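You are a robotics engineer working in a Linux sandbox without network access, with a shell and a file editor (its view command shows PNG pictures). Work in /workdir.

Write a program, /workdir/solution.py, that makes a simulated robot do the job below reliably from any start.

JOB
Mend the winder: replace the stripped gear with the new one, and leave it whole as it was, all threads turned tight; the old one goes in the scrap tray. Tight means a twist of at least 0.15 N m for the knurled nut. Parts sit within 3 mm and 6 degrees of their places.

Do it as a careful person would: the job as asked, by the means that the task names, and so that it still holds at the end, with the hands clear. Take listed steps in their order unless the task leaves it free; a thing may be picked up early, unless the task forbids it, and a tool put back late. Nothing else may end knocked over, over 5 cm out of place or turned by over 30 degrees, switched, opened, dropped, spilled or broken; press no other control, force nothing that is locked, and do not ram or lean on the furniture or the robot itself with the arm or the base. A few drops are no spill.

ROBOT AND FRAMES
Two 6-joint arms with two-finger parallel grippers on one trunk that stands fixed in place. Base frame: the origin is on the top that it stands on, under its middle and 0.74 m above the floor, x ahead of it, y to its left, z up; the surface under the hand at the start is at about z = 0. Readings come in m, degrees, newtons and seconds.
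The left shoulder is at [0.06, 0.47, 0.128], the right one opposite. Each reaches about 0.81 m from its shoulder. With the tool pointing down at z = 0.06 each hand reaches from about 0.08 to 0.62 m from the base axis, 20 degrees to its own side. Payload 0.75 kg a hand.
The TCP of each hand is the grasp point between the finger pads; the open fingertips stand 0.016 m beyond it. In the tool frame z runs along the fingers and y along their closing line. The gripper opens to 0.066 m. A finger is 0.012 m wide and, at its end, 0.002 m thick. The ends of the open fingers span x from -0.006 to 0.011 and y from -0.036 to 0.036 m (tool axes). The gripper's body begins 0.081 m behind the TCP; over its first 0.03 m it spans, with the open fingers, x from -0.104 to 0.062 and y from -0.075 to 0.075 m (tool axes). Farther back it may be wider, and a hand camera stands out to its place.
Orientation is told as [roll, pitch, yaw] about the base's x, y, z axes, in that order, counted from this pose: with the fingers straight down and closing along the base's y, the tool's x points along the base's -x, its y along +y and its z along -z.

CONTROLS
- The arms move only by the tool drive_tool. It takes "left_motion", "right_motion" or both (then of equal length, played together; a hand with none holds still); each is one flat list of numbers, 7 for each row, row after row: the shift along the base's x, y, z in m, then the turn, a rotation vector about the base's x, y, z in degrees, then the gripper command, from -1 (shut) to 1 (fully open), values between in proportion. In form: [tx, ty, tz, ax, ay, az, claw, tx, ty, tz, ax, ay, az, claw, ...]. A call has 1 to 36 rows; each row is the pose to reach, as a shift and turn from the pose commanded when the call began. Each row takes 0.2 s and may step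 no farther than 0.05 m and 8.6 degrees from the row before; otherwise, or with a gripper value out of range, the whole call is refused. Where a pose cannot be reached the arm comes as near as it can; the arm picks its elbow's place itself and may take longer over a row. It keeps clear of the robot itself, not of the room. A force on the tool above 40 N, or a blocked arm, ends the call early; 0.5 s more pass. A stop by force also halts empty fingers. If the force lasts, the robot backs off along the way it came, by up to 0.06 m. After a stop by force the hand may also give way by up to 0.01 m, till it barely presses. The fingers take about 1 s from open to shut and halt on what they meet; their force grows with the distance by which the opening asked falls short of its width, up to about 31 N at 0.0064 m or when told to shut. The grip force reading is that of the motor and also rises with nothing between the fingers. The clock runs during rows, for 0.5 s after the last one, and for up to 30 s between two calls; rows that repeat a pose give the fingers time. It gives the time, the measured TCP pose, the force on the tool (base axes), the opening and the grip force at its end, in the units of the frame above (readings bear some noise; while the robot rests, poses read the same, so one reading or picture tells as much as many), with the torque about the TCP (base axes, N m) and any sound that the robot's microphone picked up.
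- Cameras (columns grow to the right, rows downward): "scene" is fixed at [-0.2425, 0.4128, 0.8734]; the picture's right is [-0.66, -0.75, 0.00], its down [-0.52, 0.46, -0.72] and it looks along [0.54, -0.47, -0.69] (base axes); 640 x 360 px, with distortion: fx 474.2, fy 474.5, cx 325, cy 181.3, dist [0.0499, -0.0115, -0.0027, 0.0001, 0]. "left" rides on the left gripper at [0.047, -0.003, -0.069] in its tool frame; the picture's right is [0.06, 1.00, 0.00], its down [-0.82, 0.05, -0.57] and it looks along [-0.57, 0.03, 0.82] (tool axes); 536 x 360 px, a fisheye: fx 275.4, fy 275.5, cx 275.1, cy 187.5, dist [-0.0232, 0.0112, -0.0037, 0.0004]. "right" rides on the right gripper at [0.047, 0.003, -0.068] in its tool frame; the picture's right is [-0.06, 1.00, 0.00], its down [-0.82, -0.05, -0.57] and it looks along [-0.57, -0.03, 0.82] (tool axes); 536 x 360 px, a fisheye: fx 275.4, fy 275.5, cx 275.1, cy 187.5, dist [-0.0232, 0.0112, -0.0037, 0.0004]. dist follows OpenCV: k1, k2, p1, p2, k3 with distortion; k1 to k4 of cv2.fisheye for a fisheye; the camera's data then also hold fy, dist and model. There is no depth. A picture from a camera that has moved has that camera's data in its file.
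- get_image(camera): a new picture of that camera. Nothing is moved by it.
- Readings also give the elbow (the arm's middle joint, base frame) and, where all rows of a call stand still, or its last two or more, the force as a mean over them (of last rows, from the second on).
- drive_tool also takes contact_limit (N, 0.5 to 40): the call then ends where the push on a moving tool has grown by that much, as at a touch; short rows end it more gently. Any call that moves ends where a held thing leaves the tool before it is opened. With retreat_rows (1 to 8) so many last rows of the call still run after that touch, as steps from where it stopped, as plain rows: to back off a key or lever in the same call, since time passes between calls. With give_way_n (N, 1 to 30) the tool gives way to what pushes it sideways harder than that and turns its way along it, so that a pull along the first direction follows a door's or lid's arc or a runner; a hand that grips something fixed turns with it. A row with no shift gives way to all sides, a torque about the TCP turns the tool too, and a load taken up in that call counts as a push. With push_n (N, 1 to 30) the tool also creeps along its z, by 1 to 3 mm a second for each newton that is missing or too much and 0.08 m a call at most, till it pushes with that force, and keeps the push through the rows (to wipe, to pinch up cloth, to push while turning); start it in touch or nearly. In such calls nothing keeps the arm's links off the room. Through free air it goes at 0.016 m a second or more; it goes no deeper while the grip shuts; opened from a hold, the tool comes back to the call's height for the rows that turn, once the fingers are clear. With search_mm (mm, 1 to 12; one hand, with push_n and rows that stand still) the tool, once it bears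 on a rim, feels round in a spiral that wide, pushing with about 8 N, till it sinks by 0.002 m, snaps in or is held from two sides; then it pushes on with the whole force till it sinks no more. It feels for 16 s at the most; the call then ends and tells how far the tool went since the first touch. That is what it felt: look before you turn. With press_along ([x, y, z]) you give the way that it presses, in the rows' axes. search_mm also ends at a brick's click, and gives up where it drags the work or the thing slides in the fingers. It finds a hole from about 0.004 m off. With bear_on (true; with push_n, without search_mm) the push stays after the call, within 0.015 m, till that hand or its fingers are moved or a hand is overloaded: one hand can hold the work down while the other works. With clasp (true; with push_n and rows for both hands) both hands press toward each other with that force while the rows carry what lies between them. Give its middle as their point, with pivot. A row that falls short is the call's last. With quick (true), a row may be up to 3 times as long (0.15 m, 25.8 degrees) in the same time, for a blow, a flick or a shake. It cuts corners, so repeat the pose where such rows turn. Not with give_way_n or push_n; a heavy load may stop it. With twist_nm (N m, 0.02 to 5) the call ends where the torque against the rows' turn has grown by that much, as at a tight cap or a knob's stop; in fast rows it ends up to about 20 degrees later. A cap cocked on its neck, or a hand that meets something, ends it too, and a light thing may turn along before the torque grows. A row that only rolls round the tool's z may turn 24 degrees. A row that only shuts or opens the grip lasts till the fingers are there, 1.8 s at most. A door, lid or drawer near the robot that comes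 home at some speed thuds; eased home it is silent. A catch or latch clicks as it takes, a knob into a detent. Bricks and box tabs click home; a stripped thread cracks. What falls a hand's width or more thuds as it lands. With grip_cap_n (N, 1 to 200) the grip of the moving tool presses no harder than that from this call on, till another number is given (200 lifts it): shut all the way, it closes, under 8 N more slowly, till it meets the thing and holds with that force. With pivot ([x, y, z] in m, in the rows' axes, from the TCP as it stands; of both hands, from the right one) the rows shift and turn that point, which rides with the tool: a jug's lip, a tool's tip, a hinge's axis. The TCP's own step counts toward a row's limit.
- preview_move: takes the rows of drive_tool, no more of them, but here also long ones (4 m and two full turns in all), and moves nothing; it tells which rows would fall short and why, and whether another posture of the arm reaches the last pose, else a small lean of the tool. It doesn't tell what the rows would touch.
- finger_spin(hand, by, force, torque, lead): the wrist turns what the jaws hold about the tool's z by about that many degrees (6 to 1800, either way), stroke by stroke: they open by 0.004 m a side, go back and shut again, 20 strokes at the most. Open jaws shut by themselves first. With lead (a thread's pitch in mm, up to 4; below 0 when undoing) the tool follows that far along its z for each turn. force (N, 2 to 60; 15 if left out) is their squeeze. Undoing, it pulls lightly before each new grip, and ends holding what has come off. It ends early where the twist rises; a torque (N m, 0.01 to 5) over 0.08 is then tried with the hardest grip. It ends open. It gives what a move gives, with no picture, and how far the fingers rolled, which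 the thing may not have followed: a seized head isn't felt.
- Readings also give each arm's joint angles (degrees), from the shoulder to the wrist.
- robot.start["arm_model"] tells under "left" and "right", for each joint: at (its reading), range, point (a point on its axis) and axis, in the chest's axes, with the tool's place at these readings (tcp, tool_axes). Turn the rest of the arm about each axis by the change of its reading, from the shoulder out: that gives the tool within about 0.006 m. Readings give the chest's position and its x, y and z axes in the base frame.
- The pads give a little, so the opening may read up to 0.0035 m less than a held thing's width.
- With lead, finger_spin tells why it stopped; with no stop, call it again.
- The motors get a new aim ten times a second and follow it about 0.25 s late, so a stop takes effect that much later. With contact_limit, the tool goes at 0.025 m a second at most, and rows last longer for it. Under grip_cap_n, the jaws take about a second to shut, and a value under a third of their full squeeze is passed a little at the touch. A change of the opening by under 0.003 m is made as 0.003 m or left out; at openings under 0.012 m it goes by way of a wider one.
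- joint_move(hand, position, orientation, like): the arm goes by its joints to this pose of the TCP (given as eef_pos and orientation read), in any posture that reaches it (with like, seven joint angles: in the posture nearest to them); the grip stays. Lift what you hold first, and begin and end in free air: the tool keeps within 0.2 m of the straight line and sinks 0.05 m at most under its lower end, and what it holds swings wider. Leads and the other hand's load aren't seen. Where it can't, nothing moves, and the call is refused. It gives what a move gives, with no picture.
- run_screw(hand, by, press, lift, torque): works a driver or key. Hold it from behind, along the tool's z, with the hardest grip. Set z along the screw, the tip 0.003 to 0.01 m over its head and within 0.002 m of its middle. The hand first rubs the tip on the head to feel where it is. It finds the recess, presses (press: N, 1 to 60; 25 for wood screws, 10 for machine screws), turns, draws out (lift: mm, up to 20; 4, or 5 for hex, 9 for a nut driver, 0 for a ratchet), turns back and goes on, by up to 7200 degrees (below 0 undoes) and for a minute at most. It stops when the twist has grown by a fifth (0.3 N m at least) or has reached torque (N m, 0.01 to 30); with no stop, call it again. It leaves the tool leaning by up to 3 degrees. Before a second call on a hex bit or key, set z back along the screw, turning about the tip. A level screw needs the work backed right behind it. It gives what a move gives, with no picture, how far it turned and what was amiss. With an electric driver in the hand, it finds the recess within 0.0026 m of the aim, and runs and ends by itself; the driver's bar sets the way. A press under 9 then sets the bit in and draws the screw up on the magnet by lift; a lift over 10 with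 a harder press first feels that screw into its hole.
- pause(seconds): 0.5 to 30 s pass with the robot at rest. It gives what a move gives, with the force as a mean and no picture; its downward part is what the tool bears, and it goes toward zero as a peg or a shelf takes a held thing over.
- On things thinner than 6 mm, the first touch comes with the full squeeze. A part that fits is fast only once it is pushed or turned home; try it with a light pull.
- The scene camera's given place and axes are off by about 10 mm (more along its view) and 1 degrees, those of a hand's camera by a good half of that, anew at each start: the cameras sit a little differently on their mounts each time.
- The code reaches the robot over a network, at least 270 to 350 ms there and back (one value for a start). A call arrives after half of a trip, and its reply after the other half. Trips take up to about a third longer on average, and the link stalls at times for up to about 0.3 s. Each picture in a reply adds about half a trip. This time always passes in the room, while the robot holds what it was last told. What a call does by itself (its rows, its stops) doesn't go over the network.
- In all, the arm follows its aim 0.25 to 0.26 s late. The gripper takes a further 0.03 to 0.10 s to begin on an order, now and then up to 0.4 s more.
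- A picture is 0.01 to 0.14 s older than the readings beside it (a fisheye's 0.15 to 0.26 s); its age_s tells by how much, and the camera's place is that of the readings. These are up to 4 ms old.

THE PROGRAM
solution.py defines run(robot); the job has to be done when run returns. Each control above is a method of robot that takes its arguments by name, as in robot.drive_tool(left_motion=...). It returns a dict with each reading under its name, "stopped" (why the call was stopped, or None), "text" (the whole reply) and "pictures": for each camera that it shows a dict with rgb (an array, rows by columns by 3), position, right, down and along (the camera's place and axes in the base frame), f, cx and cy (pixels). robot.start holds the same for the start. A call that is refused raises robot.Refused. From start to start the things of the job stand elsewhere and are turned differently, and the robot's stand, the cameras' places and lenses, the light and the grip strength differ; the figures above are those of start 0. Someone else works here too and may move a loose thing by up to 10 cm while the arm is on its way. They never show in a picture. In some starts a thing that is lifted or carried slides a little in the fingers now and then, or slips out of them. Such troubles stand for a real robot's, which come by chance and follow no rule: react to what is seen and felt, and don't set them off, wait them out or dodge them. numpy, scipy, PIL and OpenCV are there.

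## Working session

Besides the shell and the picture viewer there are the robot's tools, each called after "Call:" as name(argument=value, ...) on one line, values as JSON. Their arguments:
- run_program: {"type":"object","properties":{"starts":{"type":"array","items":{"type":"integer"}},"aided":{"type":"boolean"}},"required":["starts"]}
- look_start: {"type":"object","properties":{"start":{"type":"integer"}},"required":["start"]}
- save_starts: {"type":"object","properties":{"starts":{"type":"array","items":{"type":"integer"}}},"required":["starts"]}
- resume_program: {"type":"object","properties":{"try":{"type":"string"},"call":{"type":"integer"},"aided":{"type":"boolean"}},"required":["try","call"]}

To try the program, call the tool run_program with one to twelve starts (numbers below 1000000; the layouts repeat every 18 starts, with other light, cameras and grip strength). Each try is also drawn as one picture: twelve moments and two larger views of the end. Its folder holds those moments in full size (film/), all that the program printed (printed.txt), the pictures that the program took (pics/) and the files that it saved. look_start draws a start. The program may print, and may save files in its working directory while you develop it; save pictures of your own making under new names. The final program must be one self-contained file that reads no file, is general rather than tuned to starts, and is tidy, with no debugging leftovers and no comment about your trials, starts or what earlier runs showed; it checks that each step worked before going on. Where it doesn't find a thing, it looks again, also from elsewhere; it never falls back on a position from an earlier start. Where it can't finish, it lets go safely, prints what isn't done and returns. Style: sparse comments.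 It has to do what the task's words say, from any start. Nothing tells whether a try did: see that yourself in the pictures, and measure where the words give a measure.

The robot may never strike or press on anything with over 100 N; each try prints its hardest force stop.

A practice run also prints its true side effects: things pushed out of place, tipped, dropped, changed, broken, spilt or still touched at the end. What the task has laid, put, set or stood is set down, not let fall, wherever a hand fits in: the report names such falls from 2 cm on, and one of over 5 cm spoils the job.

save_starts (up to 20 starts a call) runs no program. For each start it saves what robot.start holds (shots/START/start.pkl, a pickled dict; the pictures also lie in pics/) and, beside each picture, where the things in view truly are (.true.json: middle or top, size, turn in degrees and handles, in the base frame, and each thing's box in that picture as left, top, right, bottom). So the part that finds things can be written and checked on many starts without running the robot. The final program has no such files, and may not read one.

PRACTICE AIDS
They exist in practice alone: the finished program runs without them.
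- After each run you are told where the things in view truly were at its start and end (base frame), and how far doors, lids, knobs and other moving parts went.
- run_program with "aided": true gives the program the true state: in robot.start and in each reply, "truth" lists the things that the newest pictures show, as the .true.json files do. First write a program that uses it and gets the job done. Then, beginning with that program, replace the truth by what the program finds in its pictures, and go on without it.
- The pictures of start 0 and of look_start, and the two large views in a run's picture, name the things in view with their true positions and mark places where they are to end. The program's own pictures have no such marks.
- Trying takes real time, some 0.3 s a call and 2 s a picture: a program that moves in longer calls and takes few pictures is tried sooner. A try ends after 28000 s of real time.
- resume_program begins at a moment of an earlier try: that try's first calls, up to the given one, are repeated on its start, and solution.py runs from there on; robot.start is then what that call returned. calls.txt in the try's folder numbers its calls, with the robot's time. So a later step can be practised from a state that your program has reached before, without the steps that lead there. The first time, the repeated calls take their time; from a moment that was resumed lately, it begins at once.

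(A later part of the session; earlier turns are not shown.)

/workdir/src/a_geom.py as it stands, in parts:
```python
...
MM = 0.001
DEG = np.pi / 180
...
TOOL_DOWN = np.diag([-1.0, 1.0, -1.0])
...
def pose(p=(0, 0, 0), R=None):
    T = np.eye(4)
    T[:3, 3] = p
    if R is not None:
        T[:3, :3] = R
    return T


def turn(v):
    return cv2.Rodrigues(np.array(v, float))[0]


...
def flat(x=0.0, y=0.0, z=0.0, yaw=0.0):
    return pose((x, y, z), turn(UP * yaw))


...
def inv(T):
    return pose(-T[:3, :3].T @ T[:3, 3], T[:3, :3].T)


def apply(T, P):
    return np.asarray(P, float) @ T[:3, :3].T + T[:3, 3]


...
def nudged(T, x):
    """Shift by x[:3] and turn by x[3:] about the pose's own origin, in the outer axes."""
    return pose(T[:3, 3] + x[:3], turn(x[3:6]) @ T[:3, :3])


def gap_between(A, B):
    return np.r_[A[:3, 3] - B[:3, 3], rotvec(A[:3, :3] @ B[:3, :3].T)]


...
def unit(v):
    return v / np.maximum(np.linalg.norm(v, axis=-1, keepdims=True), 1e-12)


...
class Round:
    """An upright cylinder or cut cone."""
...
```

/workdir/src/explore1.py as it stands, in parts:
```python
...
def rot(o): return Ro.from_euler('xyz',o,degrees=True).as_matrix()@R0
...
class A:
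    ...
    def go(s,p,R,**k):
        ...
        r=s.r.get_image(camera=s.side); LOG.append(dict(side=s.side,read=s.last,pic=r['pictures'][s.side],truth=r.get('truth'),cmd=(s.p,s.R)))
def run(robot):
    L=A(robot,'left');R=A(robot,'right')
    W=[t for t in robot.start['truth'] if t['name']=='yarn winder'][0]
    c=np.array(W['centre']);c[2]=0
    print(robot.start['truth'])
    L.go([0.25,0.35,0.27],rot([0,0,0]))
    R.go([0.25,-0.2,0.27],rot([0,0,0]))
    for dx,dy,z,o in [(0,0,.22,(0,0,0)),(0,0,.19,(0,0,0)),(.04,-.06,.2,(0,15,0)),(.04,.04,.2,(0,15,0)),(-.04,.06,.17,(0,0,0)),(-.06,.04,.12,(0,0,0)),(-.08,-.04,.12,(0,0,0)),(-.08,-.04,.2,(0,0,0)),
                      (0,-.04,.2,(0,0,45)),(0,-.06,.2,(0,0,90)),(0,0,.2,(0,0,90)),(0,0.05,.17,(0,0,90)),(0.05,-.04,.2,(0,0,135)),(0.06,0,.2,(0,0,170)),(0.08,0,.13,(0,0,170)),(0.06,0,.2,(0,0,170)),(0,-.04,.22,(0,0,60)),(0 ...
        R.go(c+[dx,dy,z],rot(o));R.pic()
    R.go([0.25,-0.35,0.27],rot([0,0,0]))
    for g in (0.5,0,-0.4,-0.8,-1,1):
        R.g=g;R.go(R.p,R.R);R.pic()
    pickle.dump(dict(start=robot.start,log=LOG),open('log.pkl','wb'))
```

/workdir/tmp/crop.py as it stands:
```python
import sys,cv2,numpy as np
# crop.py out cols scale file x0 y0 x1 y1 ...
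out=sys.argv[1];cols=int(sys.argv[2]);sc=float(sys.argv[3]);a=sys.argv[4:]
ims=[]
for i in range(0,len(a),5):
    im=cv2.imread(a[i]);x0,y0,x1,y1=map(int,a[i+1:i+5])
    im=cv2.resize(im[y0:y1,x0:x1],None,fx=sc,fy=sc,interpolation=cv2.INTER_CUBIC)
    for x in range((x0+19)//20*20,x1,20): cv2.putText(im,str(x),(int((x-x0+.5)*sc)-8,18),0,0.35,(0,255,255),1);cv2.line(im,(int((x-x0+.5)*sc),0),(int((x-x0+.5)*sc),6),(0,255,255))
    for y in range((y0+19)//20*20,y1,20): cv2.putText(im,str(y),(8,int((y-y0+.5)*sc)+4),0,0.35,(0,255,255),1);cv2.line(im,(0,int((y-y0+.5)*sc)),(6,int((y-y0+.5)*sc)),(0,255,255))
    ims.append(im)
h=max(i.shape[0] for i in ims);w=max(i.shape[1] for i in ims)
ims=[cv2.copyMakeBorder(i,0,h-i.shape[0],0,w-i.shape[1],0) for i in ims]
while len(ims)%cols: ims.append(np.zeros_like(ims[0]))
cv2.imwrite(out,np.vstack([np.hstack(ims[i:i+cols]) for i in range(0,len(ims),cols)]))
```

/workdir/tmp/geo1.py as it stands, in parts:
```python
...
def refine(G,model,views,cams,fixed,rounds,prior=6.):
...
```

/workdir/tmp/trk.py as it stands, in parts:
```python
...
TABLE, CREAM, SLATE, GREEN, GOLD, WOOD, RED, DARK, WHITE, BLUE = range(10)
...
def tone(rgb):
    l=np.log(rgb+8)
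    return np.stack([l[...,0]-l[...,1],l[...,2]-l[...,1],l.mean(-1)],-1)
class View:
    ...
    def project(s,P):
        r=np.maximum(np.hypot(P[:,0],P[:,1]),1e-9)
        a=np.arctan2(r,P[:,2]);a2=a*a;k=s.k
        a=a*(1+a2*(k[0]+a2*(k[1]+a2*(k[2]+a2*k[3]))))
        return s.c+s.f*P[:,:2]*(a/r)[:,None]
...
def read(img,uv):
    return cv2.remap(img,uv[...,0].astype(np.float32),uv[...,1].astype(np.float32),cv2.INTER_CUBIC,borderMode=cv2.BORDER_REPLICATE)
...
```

View /workdir/tmp/a.png

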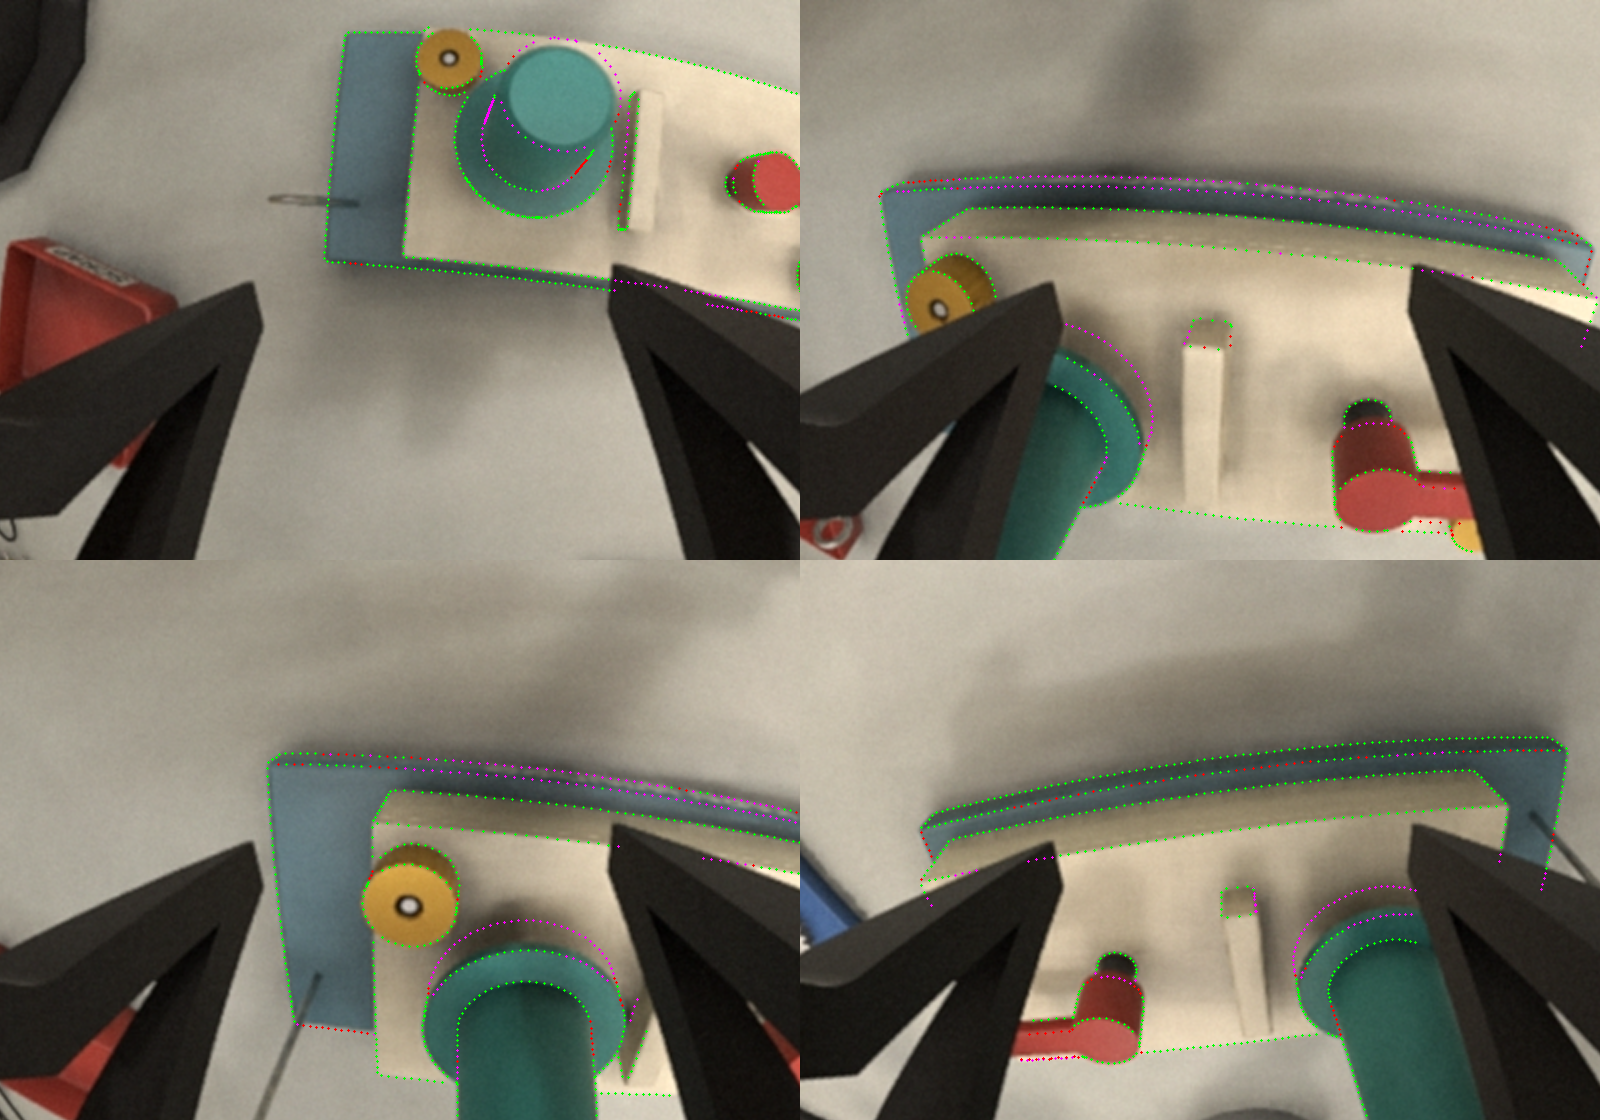

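```bash
cd /workdir; cat > tmp/geo2.py <<'E'
from geo1 import *
G,cams=pickle.load(open('tmp/geo1.pkl','rb'))
G.update(f0=68,f1=72,x0=-120,x1=90,ct=49,bh=17,nt=63,b0=2,bx=134,by=59,bx0=-134,rt=66,gx=41,kx=-55,nx=-105,ox=-103,c2=150,a1=83,h1=85,h0=64)
cams=[pose(c[:3,3]*0.988+[0.001,0,0.003],c[:3,:3]) for c in cams]
def model(g,i=0):
    g=type('g',(),g)
    return [(np.eye(4),[Box(SLATE,(g.bx0,-g.by,g.b0),(g.bx,g.by,g.bh)),Box(CREAM,(g.x0,-g.cy,g.bh),(g.x1,g.cy,g.ct)),
      Box(CREAM,(g.rx0,-g.ry,g.ct),(g.rx1,g.ry,g.rt)),
      Round(GOLD,g.ax,g.ay,g.ct,g.nt,g.nr),Round(GOLD,g.nx,g.ny,g.ct,g.nt,g.nr),
      Round(GREEN,g.gx,0,g.f0,g.f1,g.fr),Round(GREEN,g.gx,0,g.f1,g.c2,g.c0,g.c1),
      Round(DARK,g.kx,0,g.ct,g.h0,g.sr),Round(RED,g.kx,0,g.h0,g.h1,g.hr),Box(RED,(g.ox,-g.aw,g.a0),(g.kx,g.aw,g.a1)),Round(WOOD,g.ox,0,g.o0,g.o1,g.orr)])]
D=pickle.load(open('runs/004_start10/log.pkl','rb'))
W=flat(0.223,-0.065,0,-100*DEG)
views=[View(l['pic']) for l in D['log'][:19]]
infos=refine(G,model,views,cams,['x0','x1','ct'],[(10,7,5),(7,5),(5,4),(4,3),(3,2.5),(2.5,)])
for v,c in zip(views,cams):
    e=gap_between(W@c,v.told);print(np.round(e[:3]*1000,1),np.round(e[3:]/DEG,2))
pickle.dump((G,cams),open('tmp/geo2.pkl','wb'))
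for l in D['log'][19:]: print(l['read']['right_finger_gap'],l['read']['right_grasp_force'])
ims=[]
for k in (19,21,22):
    im=(255*(D['log'][k]['pic']['rgb']/255.)**0.5).astype(np.uint8)[...,::-1]
    cv2.imwrite(f'tmp/f{k}.png',im)
im=(255*(D['log'][2]['pic']['rgb']/255.)**0.5).astype(np.uint8)[...,::-1];cv2.imwrite(f'tmp/f2.png',im)
E
python3 tmp/geo2.py;  python3 tmp/crop.py tmp/a.png 1 2.6 tmp/f2.png 0 110 536 360 tmp/f21.png 0 110 536 360
```

```text
med res [0.45 0.47 0.44 0.33 0.4  0.58 0.48 0.38 0.38 0.41 0.36 0.33 0.4  0.35
 0.47 0.35 0.44 0.43 0.44]
med res [0.19 0.22 0.17 0.24 0.21 0.34 0.27 0.34 0.2  0.24 0.17 0.14 0.22 0.26
 0.36 0.25 0.23 0.19 0.19]
med res [0.18 0.2  0.16 0.23 0.2  0.27 0.24 0.32 0.19 0.22 0.16 0.15 0.22 0.25
 0.39 0.25 0.23 0.18 0.2 ]
med res [0.17 0.19 0.16 0.16 0.2  0.22 0.21 0.31 0.17 0.21 0.15 0.15 0.21 0.23
 0.34 0.23 0.22 0.17 0.19]
med res [0.16 0.17 0.14 0.15 0.2  0.18 0.17 0.25 0.15 0.2  0.16 0.15 0.19 0.2
 0.26 0.2  0.21 0.14 0.17]
med res [0.15 0.16 0.14 0.14 0.21 0.16 0.15 0.23 0.15 0.19 0.16 0.15 0.2  0.17
 0.2  0.17 0.2  0.14 0.17]
bh=17.88(0.07) bx=134.33(0.05) by=59.20(0.03) cy=51.51(0.02) ax=77.03(0.03) ay=-32.92(0.03) nx=-105.16(0.06) ny=33.02(0.03) nr=13.04(0.01) nt=62.70(0.05) gx=40.97(0.03) fr=29.91(0.02) f1=73.72(0.06) c0=19.68(0.02) c1=14.33(0.02) kx=-55.14(0.05) h1=85.84(0.06) hr=11.80(0.02) sr=7.54(0.06) ox=-103.42(0.11) o0=85.92(0.17) o1=116.82(0.14) orr=8.72(0.03) rx0=-10.65(0.07) rx1=0.20(0.06) ry=29.50(0.05) rt=64.98(0.14) a0=79.40(0.13) aw=6.76(0.03) h0=63.71(0.10) f0=70.01(0.07) c2=151.94(0.09) b0=3.38(0.14) bx0=-133.74(0.11) a1=84.04(0.09)
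[ 7.1 -2.6 10.3] [-2.43  3.09 -2.31]
[ 7.1 -2.4 10.4] [-2.43  3.1  -2.48]
[ 9.5 -2.3 12.3] [-1.72  3.95 -1.64]
[11.6 -3.4 12.2] [-2.49  3.68 -1.06]
[10.  -2.6 11.2] [-2.81  3.25 -2.46]
[ 9.5 -2.4 10.6] [-2.82  2.92 -2.94]
[ 8.9 -1.9 10.1] [-2.85  3.04 -3.17]
[10.1 -3.4 11. ] [-2.73  3.47 -2.58]
[ 3.1 -5.2 10.7] [-1.92  3.33 -2.47]
[  1.9 -10.4   8.7] [-1.5   3.63 -2.45]
[ 1.4 -8.5 11.4] [-2.37  3.13 -2.32]
[ 2.5 -9.7 11.2] [-2.25  3.08 -2.36]
[  3.8 -13.3   7. ] [-1.45  3.77 -2.3 ]
[  7.4 -14.6   5.9] [-1.61  3.83 -2.17]
[  7.1 -14.6   6.2] [-1.6   3.76 -2.59]
[  7.7 -14.7   6.2] [-1.7   3.82 -2.24]
[ 2.3 -5.9 11.5] [-2.12  3.31 -2.3 ]
[10.4 -3.4  9. ] [-2.46  3.28 -2.26]
[14.3 -6.2  6.4] [-2.76  3.32 -2.15]
0.05 0.0
0.0329 0.0
0.0199 0.0
0.0059 0.0
0.0 25.4
0.0655 0.0
```

View /workdir/tmp/a.png

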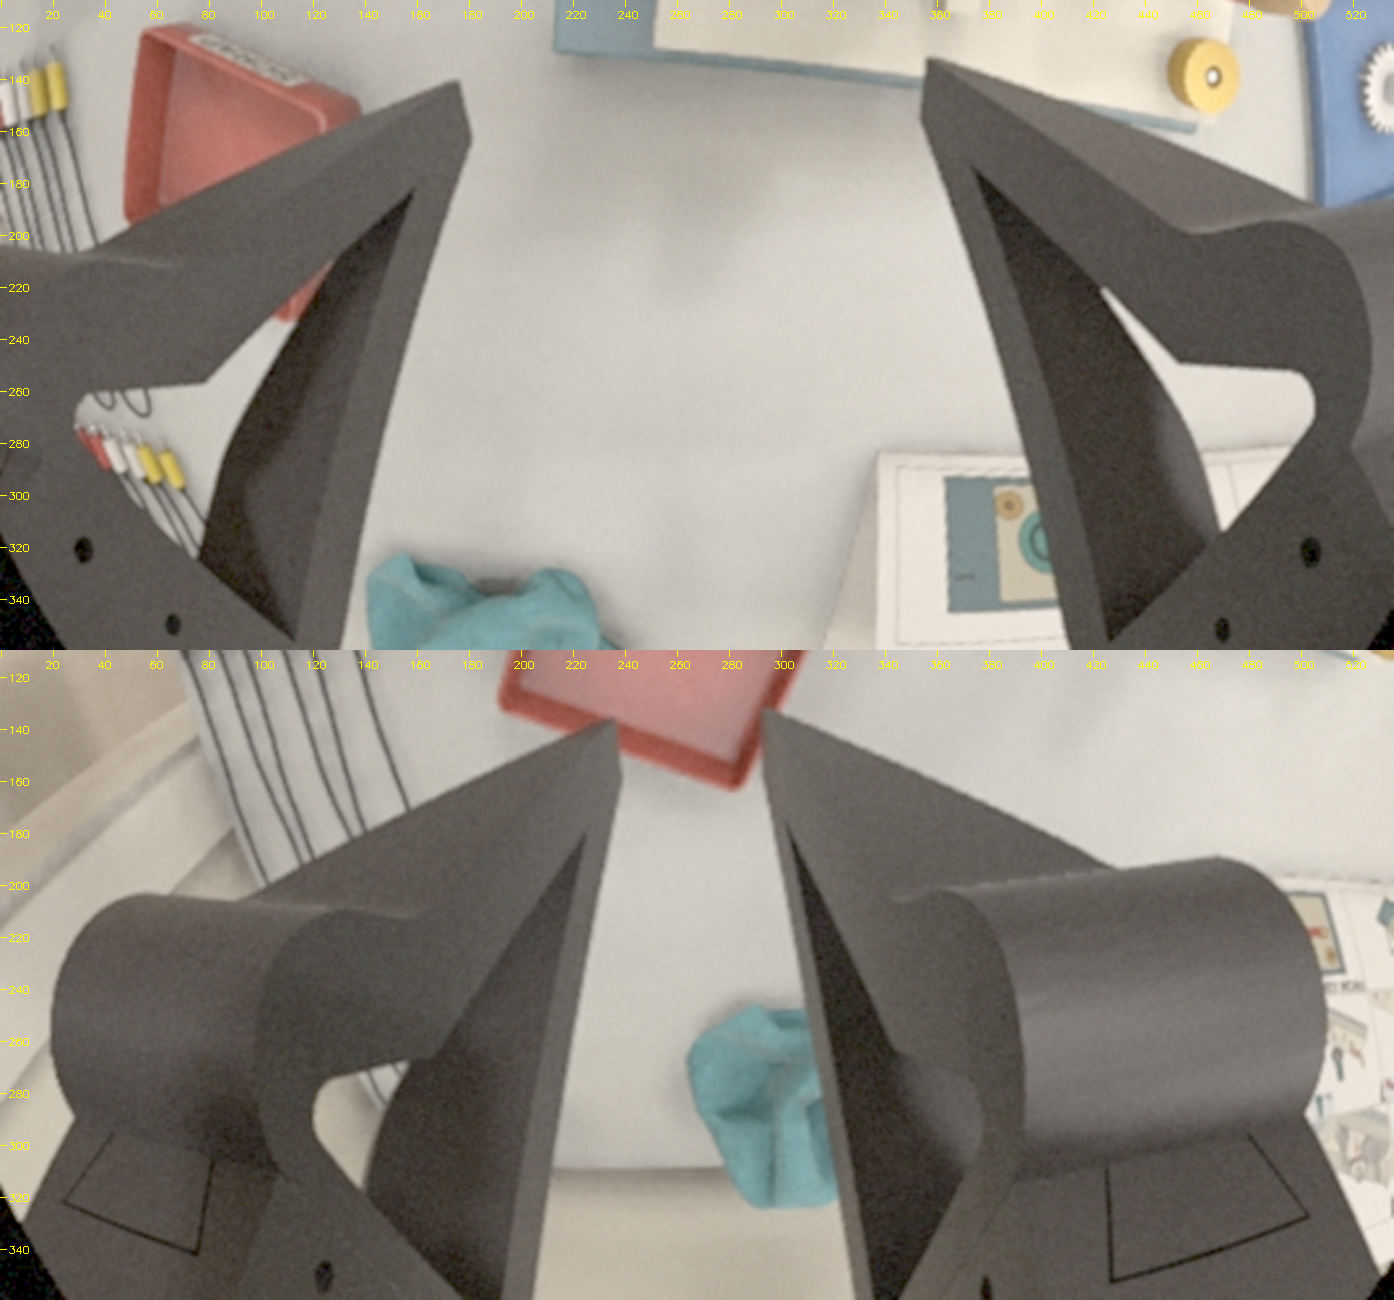

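```bash
cd /workdir; cat > tmp/fing.py <<'E'
from trk import *
import pickle,glob
def tool(read,side): return pose(read[side+'_eef_pos'],Rotation.from_euler('xyz',read[side+'_orientation'],degrees=True).as_matrix()@TOOL_DOWN)
F=dict(xa=-4.5,xb=4.5,zt=16,xc=-14,yc=0,yb=2,xd=17,yd=14,za=16)
def lines(F,gap):
    g=gap/MM/2;out=[]
    for s in(1,-1):
        A=np.array([F['xa'],s*g,F['za']]);B=np.array([F['xb'],s*g,F['zt']]);C=np.array([F['xc'],s*(g+F['yc']),-40])
        B2=np.array([F['xb'],s*(g+F['yb']),F['zt']]);D=np.array([F['xd'],s*(g+F['yd']),-20])
        for a,b,t in((C,A,np.linspace(0.15,.96,25)),(A,B,np.linspace(.2,.8,10)),(B2,D,np.linspace(0.06,.8,20))):
            out.append(np.c_[(a+t[:,None]*(b-a))*MM,np.tile(unit(b-a)*s,(len(t),1))])
    return np.vstack(out)
def norms(v,M,L):
    uv=v.project(apply(inv(M),L[:,:3]));way=v.project(apply(inv(M),L[:,:3]+1e-4*L[:,3:]))-uv
    return uv,unit(way)@np.array([[0,-1],[1,0]])
def seekf(v,uv,n,reach):
    s=np.arange(-reach-3,reach+3.1,0.5);t=n@np.array([[0,1],[-1,0]]);at=uv[:,None]+s[:,None]*n[:,None]
    g=sum(read(v.rgb,at+k*t[:,None]) for k in(-1.2,0,1.2)).mean(-1)/3
    m=len(s)-12;grad=(g[:,7:7+m]+g[:,8:8+m]-g[:,5:5+m]-g[:,4:4+m])/3
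    sc=grad/(g[:,:m]+g[:,1:m+1]+20)
    k=sc.argmax(1).clip(2,m-3);i=np.arange(len(k))
    k=(k-1+np.stack([grad[i,k-1],grad[i,k],grad[i,k+1]]).argmax(0))
    a,b,c=grad[i,k-1],grad[i,k],grad[i,k+1]
    return s[6:-6][k]+(0.25*(a-c)/np.minimum(a-2*b+c,-1e-6)).clip(-.5,.5),b>8
data=[]
for f in sorted(glob.glob('shots/*/start.pkl')):
    d=pickle.load(open(f,'rb'))
    for s in('left','right'):
        v=View(d['pictures'][s]);data.append((s,inv(tool(d,s))@v.told,[(v,d[s+'_finger_gap'])]))
D=pickle.load(open('runs/004_start10/log.pkl','rb'))
l=D['log'][2];data.append(('right',inv(tool(l['read'],'right'))@View(l['pic']).told,[(View(l['pic']),l['read']['right_finger_gap']) for l in D['log'][1:4]+D['log'][19:22]]))
print([ (d[0],np.round(d[1][:3,3]*1000,1)) for d in data[:4]])
X=[]
for s,M,vs in data:
    v,gap=vs[0];L=lines(F,gap);lum=cv2.GaussianBlur(v.tone[...,2].copy(),(0,0),1.5);best=[]
    for a in range(-8,9):
      for b in range(-8,9):
        x=np.r_[(M[:3,0]*a+M[:3,1]*b)*MM,0,0,0];uv,n=norms(v,nudged(M,x),L)
        best.append(((read(lum,(uv+5*n)[None])-read(lum,(uv-5*n)[None])).clip(-1,1).sum(),a,b))
    _,a,b=max(best);X.append(np.r_[(M[:3,0]*a+M[:3,1]*b)*MM,0,0,0])
keys=[k for k in F if k not in ('yc',)];sig=np.array([.003]*3+[.5*DEG]*3)
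for reach in(14,10,6,4,3,2,2):
    obs=[]
    for (s,M,vs),x in zip(data,X):
        o=[]
        for v,gap in vs:
            uv,n=norms(v,nudged(M,x),lines(F,gap));off,ok=seekf(v,uv,n,reach);ok&=(uv[:,1]<352)&(uv[:,0]>8);o.append((uv+off[:,None]*n,n,ok))
        obs.append(o)
    def res(F,i,x):
        s,M,vs=data[i]
        return np.concatenate([((v.project(apply(inv(nudged(M,x)),lines(F,gap)[:,:3]))-a)*n).sum(1)[ok] for (v,gap),(a,n,ok) in zip(vs,obs[i])])
    for it in range(4):
        H=np.eye(len(keys))/100;b=np.zeros(len(keys));back=[]
        for i,x in enumerate(X):
            r=res(F,i,x);w=1/(1+(r/(.2*reach))**2)*4
            Jg=np.array([(res({**F,k:F[k]+.01},i,x)-r)/.01 for k in keys]).T
            Jc=np.array([(res(F,i,x+1e-5*e)-r)/1e-5 for e in np.eye(6)]).T
            C=np.linalg.inv((Jc.T*w)@Jc+np.diag(sig**-2.));B=(Jg.T*w)@Jc;bc=(Jc.T*w)@r+x/sig**2
            H+=(Jg.T*w)@Jg-B@C@B.T;b+=(Jg.T*w)@r-B@C@bc;back.append((C,B,bc))
        d=-np.linalg.solve(H,b)
        for k,x in zip(keys,d):F[k]+=x
        for i,(C,B,bc) in enumerate(back):X[i]=X[i]-C@(bc+B.T@d)
print(' '.join('%s=%.2f(%.2f)'%(k,F[k],s) for k,s in zip(keys,np.sqrt(np.diag(np.linalg.inv(H))))))
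print(np.round([np.median(abs(res(F,i,x))) for i,x in enumerate(X)],2))
X=np.array(X)/np.array([MM]*3+[DEG]*3);print('mean',X.mean(0).round(2),'sd',X.std(0).round(2),'max',abs(X).max(0).round(2));print(X[-1].round(2))
print('L',X[:-1:2].mean(0).round(2),'R',X[1::2].mean(0).round(2))
i=len(X)-1;print(res(F,i,X[i]*np.array([MM]*3+[DEG]*3))[:110].round(1))
M=nudged(data[-1][1],X[-1]*np.array([MM]*3+[DEG]*3))
pickle.dump(M,open('tmp/mount10.pkl','wb'))
E
python3 tmp/fing.py
```

```text
[('left', array([ 47.4,  -3.5, -67.9])), ('right', array([ 48.8,   2.9, -68.7])), ('left', array([ 47.7,  -3.1, -67.5])), ('right', array([ 48.5,   3.8, -68.4]))]
xa=-0.78(0.51) xb=9.10(0.51) zt=17.21(0.50) xc=-10.59(0.50) yb=1.96(0.27) xd=18.36(0.52) yd=12.08(0.35) za=17.29(0.50)
[0.09 0.15 0.1  0.07 0.05 0.1  0.09 0.14 0.05 0.11 0.08 0.11 0.13 0.12
 0.11 0.31 0.09 0.13 0.08 0.06 0.11 0.13 0.06 0.11 0.06 0.08 0.06 0.21
 0.12 0.08 0.17 0.09 0.07 0.07 0.16 0.18 0.18]
mean [-0.    0.05  0.02 -0.08  0.   -0.1 ] sd [3.84 3.02 5.27 0.68 0.67 0.75] max [ 8.88  7.99 14.86  1.55  1.74  2.32]
[ 1.63  3.48 -3.93 -0.61  0.23 -0.98]
L [-0.05  0.92  0.04  0.12 -0.04  0.05] R [-0.05 -1.02  0.21 -0.24  0.03 -0.19]
[-0.1 -0.2  0.1 -0.  -0.   0.   0.1  0.   0.1  0.1  0.1  0.   0.1  0.
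 -0.   0.   0.   0.1  0.  -0.   0.1  0.   0.  -0.   0.  -0.1 -0.1 -0.
  0.1  0.2  0.1  0.1  0.1  0.1  0.2  0.1  0.   0.1  0.1  0.1  0.2  0.2
  0.3  0.2  0.3  0.4  0.2  0.5  0.3  0.5  0.6  0.6  0.6  0.7  0.6 -0.
 -0.1  0.1 -0.1  0.1 -0.   0.  -0.   0.2  0.1  0.1  0.1  0.   0.1 -0.
  0.1  0.1 -0.   0.   0.  -0.  -0.   0.1  0.   0.1 -0.3 -0.3 -0.3 -0.3
 -0.3 -0.3 -0.2 -0.2 -0.2 -0.2  0.1  0.1  0.1  0.1  0.2  0.2  0.2  0.2
  0.3  0.3  0.3  0.2  0.3  0.3  0.3  0.4  0.4  0.5  0.4  0.4]
```

```bash
cd /workdir; cat > tmp/kin.py <<'E'
from trk import *
import pickle
np.set_printoptions(linewidth=200,suppress=True)
def tool(read,side): return pose(read[side+'_eef_pos'],Rotation.from_euler('xyz',read[side+'_orientation'],degrees=True).as_matrix()@TOOL_DOWN)
class Chain:
    def __init__(s,start,side):
        m=start['arm_model'][side];keep=[0,1,3,4,5,6];s.keep=keep
        s.at=np.array(m['at'])[keep]*DEG;s.pt=np.array(m['point'])[keep]+start['chest position'];s.ax=unit(np.array(m['axis'])[keep])
        u,_,vt=np.linalg.svd(np.array(m['tool_axes']).T)
        s.T=pose(np.array(m['tcp'])+start['chest position'],u@vt)
    def fk(s,q):
        T=np.eye(4);P=[];A=[]
        for p,a,d in zip(s.pt,s.ax,q-s.at):
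            P.append(apply(T,p));A.append(T[:3,:3]@a);R=turn(a*d);T=T@pose(p-R@p,R)
        return T@s.T,np.array(P),np.array(A)
U=np.array([MM]*3+[DEG]*3)
if __name__=='__main__':
    D=pickle.load(open('runs/004_start10/log.pkl','rb'));G,cams=pickle.load(open('tmp/geo2.pkl','rb'));M=pickle.load(open('tmp/mount10.pkl','rb'))
    ch=Chain(D['start'],'right');W=flat(0.223,-0.065,0,-100*DEG)
    M0=inv(tool(D['start'],'right'))@View(D['start']['pictures']['right']).told
    rows=[]
    for l,c in zip(D['log'],cams):
        T=tool(l['read'],'right');q=np.array(l['read']['right_joint angles'])[ch.keep]*DEG;v=View(l['pic'])
        print('fk',(gap_between(ch.fk(q)[0],T)/U).round(1),'mount',(gap_between(inv(T)@v.told,M0)/U).round(1),'cmd',(gap_between(T,pose(*l['cmd']))/U).round(1),(q/DEG).round())
        rows.append((q,v.told@inv(M0),c))
    def res(x,free):
        out=[]
        for q,T,c in rows:
            A=ch.fk(q+x[:6])[0]@inv(ch.fk(q)[0])@T
            out.append(gap_between(A@nudged(M,x[9:15]*free),nudged(W,np.r_[x[6:8],0,0,0,x[8]])@c)/U*[1,1,1,3,3,3])
        return np.r_[np.ravel(out),x[:6]/(3*DEG),x[6:8]/.0005,x[8]/(.4*DEG),x[9:15]/U/10]
    for free in(0,1):
        x=least_squares(res,np.zeros(15),args=(free,)).x
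        print((x[:6]/DEG).round(2),x[6:9],(x[9:]/U).round(2));print((res(x,free)[:114].reshape(-1,6)/[1,1,1,3,3,3]).round(1) if free else res(x,free)[:114].reshape(-1,6).std(0))
E
python3 tmp/kin.py
```

```text
fk [ 0.1 -0.4 -0.5 -0.1  0.   0. ] mount [-0.3 -0.1 -0.2 -0.   0.  -0. ] cmd [ 0.1 -1.9 -7.3 -1.2 -0.2 -0.1] [68. 16. 72. -1. 93. 68.]
fk [ 0.1  0.1 -0.2  0.   0.  -0. ] mount [-0.4  0.2  0.1 -0.   0.1 -0. ] cmd [ 1.3  0.5 -1.7 -0.5 -0.5 -0.1] [68. 16. 77. -1. 88. 68.]
fk [ 0.1 -0.3  0.   0.  -0.  -0. ] mount [-0.1 -0.  -0.  -0.   0.  -0.1] cmd [ 0.3  0.3 -8.4 -1.3  0.1 -0.1] [54. 15. 79. 12. 96. 54.]
fk [ 0.1  0.1 -0.1  0.1  0.  -0. ] mount [-0.1  0.2 -0.  -0.1  0.1 -0.1] cmd [-0.7 -1.9 -5.6 -1.  -0.3  0.2] [ 60.  34.  48.  13. 106.  63.]
fk [-0.6  0.3 -0.7 -0.1  0.1 -0. ] mount [-0.1  0.2  0.1  0.   0.   0. ] cmd [ -1.3  -0.3 -10.5  -1.6  -0.2   0.4] [76. 26. 66. -0. 89. 75.]
fk [-0.4  0.1  0.2  0.  -0.  -0. ] mount [-0.   0.2  0.1  0.   0.1  0. ] cmd [  1.2  -0.7 -10.9  -1.5  -0.3   0.2] [77. 23. 82. -1. 77. 77.]
fk [ 0.  -0.1  0.1  0.  -0.1 -0. ] mount [-0.2  0.1 -0.  -0.  -0.  -0. ] cmd [ 0.2 -1.1 -5.4 -1.2 -0.3  0.1] [ 77.   7. 103.  -1.  71.  78.]
fk [-0.4 -0.3 -0.2  0.   0.   0. ] mount [-0.3  0.1  0.  -0.   0.  -0. ] cmd [ -0.1  -3.6 -10.   -2.1  -0.3  -0. ] [78.  4. 93. -1. 86. 78.]
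fk [ 0.2 -0.2  0.4  0.  -0.1 -0. ] mount [ 1.4  0.3 -0.1  0.  -0.1 -0. ] cmd [-1.4 -2.8 -2.9 -0.5 -0.4 -0.2] [66.  7. 86. -1. 86. 21.]
fk [-0.6  0.3  0.2  0.1 -0.   0.1] mount [ 2.   1.5 -0.1  0.1 -0.1 -0.1] cmd [-0.6  2.4 -6.1 -0.6  0.7 -0.3] [ 65.   5.  90.   0.  86. -25.]
fk [ 0.2  0.1  0.1 -0.1 -0.  -0.1] mount [ 1.9  1.2 -0.1  0.1 -0.1 -0.1] cmd [ 0.7 -3.2 -3.7 -0.3  0.6 -0.1] [ 68.  15.  76.   0.  90. -22.]
fk [-0.2 -0.1  0.1  0.  -0.1  0. ] mount [ 2.   1.5  0.1  0.1 -0.1 -0.1] cmd [ 1.  -5.1 -4.7 -0.6  0.7 -0.1] [ 70.  25.  66.   0.  89. -20.]
fk [-0.1 -0.1  0.2 -0.   0.   0. ] mount [ 1.9  3.  -0.3  0.1 -0.1 -0.1] cmd [ 1.3  2.7 -7.8 -0.7  1.3 -0.2] [ 59.  14.  78.   1.  89. -76.]
fk [ 0.   0.1  0.1  0.1 -0.  -0. ] mount [ 1.1  3.9 -0.1  0.2 -0.  -0. ] cmd [ 1.9 -2.7 -4.4 -1.4  1.5 -0.6] [  60.   22.   66.    1.   94. -109.]
fk [-0.4  0.2 -0.1 -0.  -0.  -0. ] mount [ 0.9  3.8  0.3  0.2 -0.   0. ] cmd [-2.8  1.7 -0.7 -0.6  1.1 -0.1] [  59.   25.   74.    1.   82. -111.]
fk [ 0.  -0.  -0.1 -0.  -0.1  0. ] mount [ 0.9  3.6  0.1  0.2  0.  -0.1] cmd [  0.5  -0.2 -15.7  -2.4   2.1  -0.1] [  61.   23.   66.    1.   94. -109.]
fk [ 0.2 -0.1 -0.   0.   0.  -0.1] mount [ 1.6  0.6  0.1 -0.  -0.1 -0. ] cmd [ 2.5  1.7 -7.  -0.5  0.5  0.1] [66.  9. 82.  0. 90.  5.]
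fk [-0.4 -0.1  0.3  0.  -0.   0. ] mount [-1.   0.6 -0.1  0.   0.1 -0. ] cmd [ 1.7 -2.2 -4.3 -1.6 -0.4  0.2] [68. 16. 71. -1. 94. 98.]
fk [-0.1  0.1  0.2  0.1 -0.1  0. ] mount [-1.7  1.5  0.   0.   0.2 -0.1] cmd [ 2.1 -2.6 -4.4 -2.1  0.1 -0. ] [ 70.  27.  58.  -1.  97. 140.]
[-2.11  0.29 -1.12  2.16  4.23  2.85] [-0.00057931 -0.00059726 -0.02608394] [0. 0. 0. 0. 0. 0.]
[0.84581533 0.80236447 0.78262666 2.08417939 1.34630476 0.16380763]
[-2.1   0.25 -0.1   2.41  3.17 -0.12] [-0.00041646 -0.00039117 -0.01978483] [-0.94  1.76 -5.14  0.8  -0.31  2.58]
[[ 0.8 -0.3  0.3  0.1  0.3  0.1]
 [ 0.7 -0.5  0.2  0.1  0.3  0. ]
 [ 0.4  0.   0.5  0.  -0.2 -0.1]
 [ 0.2 -0.7 -0.1  0.3 -0.2 -0.1]
 [-0.6 -0.4 -1.1  0.  -0.2  0.1]
 [-0.3 -0.3 -0.6 -0.1 -0.   0. ]
 [-0.9 -0.2  0.2 -0.1 -0.2  0. ]
 [-2.3  1.2 -0.6 -0.2 -0.5  0. ]
 [-0.2  0.6  0.9 -0.2  0.  -0. ]
 [-0.7  1.6  1.9 -0.4 -0.2 -0. ]
 [ 1.  -0.9 -0.9  0.3  0.2 -0. ]
 [ 0.8  0.  -0.8  0.   0.2  0. ]
 [-0.4  0.1  0.7 -0.1 -0.1 -0.1]
 [-0.1 -0.2 -0.1  0.  -0.1 -0. ]
 [-0.1 -0.9 -0.6  0.1  0.  -0.1]
 [-0.2 -0.1 -0.2  0.1 -0.1 -0. ]
 [ 0.1 -0.   0.1  0.1  0.1  0. ]
 [ 0.2 -0.1  0.1  0.1  0.1  0. ]
 [ 0.1 -0.6  0.1  0.3  0.1  0. ]]
```

```bash
cd /workdir; python3 - <<'E'
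s=open('src/explore1.py').read()
s=s[:s.index('def run(')]+'''
def run(robot):
    rng=np.random.default_rng(0)
    L=A(robot,'left');R=A(robot,'right')
    out=[]
    def step(a,p,Rm,hold=0):
        d=np.array(p)-a.p; rv=Ro.from_matrix(Rm@a.R.T).as_rotvec(degrees=True)
        r=robot.drive_tool(**{a.side+'_motion':[float(x) for x in (list(d)+list(rv)+[1])*(1+hold)]})
        a.p=np.array(p);a.R=Rm;a.last=r
        out.append((a.side,'move',a.p.copy(),Rm,{k:v for k,v in r.items() if k not in('pictures','truth')}))
    def wait(a,t):
        r=robot.pause(seconds=t);out.append((a.side,'pause',a.p.copy(),a.R,{k:v for k,v in r.items() if k not in('pictures','truth')}))
    L.go([0.25,0.35,0.27],rot([0,0,0]))
    for c in ([0.25,-0.05,0.2],[0.25,-0.28,0.12]):
        c=np.array(c)
        R.go(c+[0,0,0.05],rot([0,0,0]));R.go(c,rot([0,0,0]))
        for t in (.5,1,2,4): wait(R,t)
        for ax in range(3):
            for k in list(range(2,13,2))+list(range(10,-13,-2))+list(range(-10,1,2)):
                step(R,c+np.eye(3)[ax]*k*0.001*(1.5 if ax==2 else 1),rot([0,0,0]))
                if abs(k)==12:
                    for t in (.5,1,2): wait(R,t)
        for i in range(30):
            step(R,c+rng.normal(size=3)*0.005,rot(rng.normal(size=3)*1.2),hold=i%2*2)
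            if i%5==0:wait(R,1)
    pickle.dump(dict(start=robot.start,log=out),open('log.pkl','wb'))
'''
open('solution.py','w').write(s)
E
```

```text
(no output)
```

Call:
run_program(starts=[10])

```text
start 10: the program ran to its end; ended at 356 s after 265 calls; force stops 0; side effects: none; picture: runs/005_start10/film.png
truly, at the start (base frame, m): yarn winder middle [0.223, -0.065, 0.058], turned -100.0 degrees; crank gear middle [0.232, -0.01, 0.048], turned -100.0 degrees; new gear middle [0.284, 0.201, 0.017], turned -78.0 degrees; gear cover middle [0.225, -0.05, 0.055], turned -100.0 degrees; knurled nut middle [0.273, 0.033, 0.056], turned -100.0 degrees; knurled nut middle [0.177, -0.135, 0.056], turned -100.0 degrees; winder crank middle [0.236, 0.012, 0.089], turned -100.0 degrees; winding cone middle [0.216, -0.105, 0.103], turned -100.0 degrees; scrap tray inside top [0.288, -0.386, 0.004], turned -117.0 degrees; scrap tray middle [0.288, -0.386, 0.018], turned -117.0 degrees; yellow plug middle [0.222, -0.553, 0.006], turned -130.0 degrees; yellow plug lead middle [0.354, -0.567, 0.002]; yellow plug middle [0.222, -0.581, 0.006], turned 109.0 degrees; white plug middle [0.222, -0.601, 0.006], turned 129.0 degrees; white plug lead middle [0.354, -0.615, 0.002]; white plug middle [0.222, -0.629, 0.006], turned 104.0 degrees
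truly, at the end (base frame, m): yarn winder middle [0.223, -0.065, 0.058], turned -100.0 degrees; new gear middle [0.284, 0.201, 0.017], turned -78.0 degrees; gear cover middle [0.225, -0.05, 0.055], turned -100.0 degrees; knurled nut middle [0.273, 0.033, 0.056], turned -100.0 degrees; knurled nut middle [0.177, -0.135, 0.056], turned -100.0 degrees; winder crank middle [0.236, 0.012, 0.089], turned -100.0 degrees; winding cone middle [0.216, -0.105, 0.103], turned -100.0 degrees; scrap tray middle [0.288, -0.386, 0.018], turned -117.0 degrees; yellow plug middle [0.222, -0.553, 0.006], turned -130.0 degrees; blue spares tray middle [0.284, 0.201, 0.007], turned -78.0 degrees; yellow plug middle [0.222, -0.581, 0.006], turned 109.0 degrees; yellow plug lead middle [0.354, -0.567, 0.002]; white plug middle [0.222, -0.601, 0.006], turned 129.0 degrees; white plug middle [0.222, -0.629, 0.006], turned 104.0 degrees; white plug lead middle [0.354, -0.615, 0.002]; yellow plug middle [0.494, -0.553, 0.006], turned -130.0 degrees
```

Call:
save_starts(starts=[18,19,20,21,22,23,24,25,26,27,28,29,30,31,32,33,34,35])

```text
shots/18: start.pkl, pics/000_scene.true.json, pics/000_right.true.json, pics/000_left.true.json
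shots/19: start.pkl, pics/000_scene.true.json, pics/000_right.true.json, pics/000_left.true.json
shots/20: start.pkl, pics/000_scene.true.json, pics/000_right.true.json, pics/000_left.true.json
shots/21: start.pkl, pics/000_scene.true.json, pics/000_right.true.json, pics/000_left.true.json
shots/22: start.pkl, pics/000_scene.true.json, pics/000_right.true.json, pics/000_left.true.json
shots/23: start.pkl, pics/000_scene.true.json, pics/000_right.true.json, pics/000_left.true.json
shots/24: start.pkl, pics/000_scene.true.json, pics/000_right.true.json, pics/000_left.true.json
shots/25: start.pkl, pics/000_scene.true.json, pics/000_right.true.json, pics/000_left.true.json
shots/26: start.pkl, pics/000_scene.true.json, pics/000_right.true.json, pics/000_left.true.json
shots/27: start.pkl, pics/000_scene.true.json, pics/000_right.true.json, pics/000_left.true.json
shots/28: start.pkl, pics/000_scene.true.json, pics/000_right.true.json, pics/000_left.true.json
shots/29: start.pkl, pics/000_scene.true.json, pics/000_right.true.json, pics/000_left.true.json
shots/30: start.pkl, pics/000_scene.true.json, pics/000_right.true.json, pics/000_left.true.json
shots/31: start.pkl, pics/000_scene.true.json, pics/000_right.true.json, pics/000_left.true.json
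shots/32: start.pkl, pics/000_scene.true.json, pics/000_right.true.json, pics/000_left.true.json
shots/33: start.pkl, pics/000_scene.true.json, pics/000_right.true.json, pics/000_left.true.json
shots/34: start.pkl, pics/000_scene.true.json, pics/000_right.true.json, pics/000_left.true.json
shots/35: start.pkl, pics/000_scene.true.json, pics/000_right.true.json, pics/000_left.true.json
```

```bash
cd /workdir; python3 tmp/fing.py | sed -n '2p;7,9p'; python3 -c "import matplotlib; print(matplotlib.__version__)"; cat > tmp/fr.py <<'E'
from kin import *
D=pickle.load(open('runs/005_start10/log.pkl','rb'));ch=Chain(D['start'],'right')
def jac(q):
    T,P,A=ch.fk(q);return np.vstack([np.cross(A,T[:3,3]-P).T,A.T])
def ik(T,q):
    for _ in range(8): q=q+np.linalg.solve(jac(q),gap_between(T,ch.fk(q)[0]))
    return q
rows=[]
for side,kind,p,R,r in D['log']:
    q=np.array(r['right_joint angles'])[ch.keep]*DEG;T=tool(r,'right')
    qr=ik(T,q);qc=ik(pose(p,R),q);rows.append(np.r_[kind=='pause',r['clock'],qc/DEG,qr/DEG,(T[:3,3]-p)*1000,r['right_wrist_force'],r['right_ft_torque'],q/DEG])
rows=np.array(rows);np.save('tmp/fr.npy',rows)
im=np.full((6*170+3*120,1500,3),255,np.uint8);n=len(rows)
for j in range(6):
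    for seg in (slice(0,n//2),slice(n//2,n)):
        c=rows[seg,2+j];r=rows[seg,8+j];m=c[0];xs=np.arange(n)[seg]*5+20
        for arr,col in((c,(0,0,255)),(r,(255,0,0))):
            pts=np.c_[xs,j*170+85-(arr-m)*25].astype(int);cv2.polylines(im,[pts],False,col)
            for p,k in zip(pts,rows[seg,0]):cv2.circle(im,tuple(p),2 if k else 1,(0,160,0) if k else col,-1)
    cv2.putText(im,'j%d 25px/deg'%(j+1),(1340,j*170+85),0,.5,0)
for j in range(3):
    y=1020+j*120+60;cv2.line(im,(0,y),(1500,y),(200,200,200));cv2.polylines(im,[np.c_[np.arange(n)*5+20,y-rows[:,17+j]*8].astype(int)],False,0);cv2.putText(im,'F%d 8px/N'%j,(1340,y),0,.5,0)
cv2.imwrite('tmp/a.png',im)
E
python3 tmp/fr.py
```

```text
xa=-1.48(0.36) xb=8.51(0.37) zt=17.61(0.36) xc=-11.27(0.36) yb=1.52(0.23) xd=18.01(0.37) yd=11.51(0.26) za=17.69(0.36)
 0.12 0.1  0.1  0.14 0.05 0.09 0.06 0.2  0.14 0.07 0.18 0.12 0.08 0.06
 0.12 0.21 0.18]
mean [-0.   -0.06 -0.01 -0.02 -0.   -0.1 ] sd [3.77 3.15 5.39 0.67 0.63 0.65] max [ 8.26  8.02 14.51  2.14  1.66  2.13]Traceback (most recent call last):
  File "<string>", line 1, in <module>
    import matplotlib; print(matplotlib.__version__)
    ^^^^^^^^^^^^^^^^^
ModuleNotFoundError: No module named 'matplotlib'
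```

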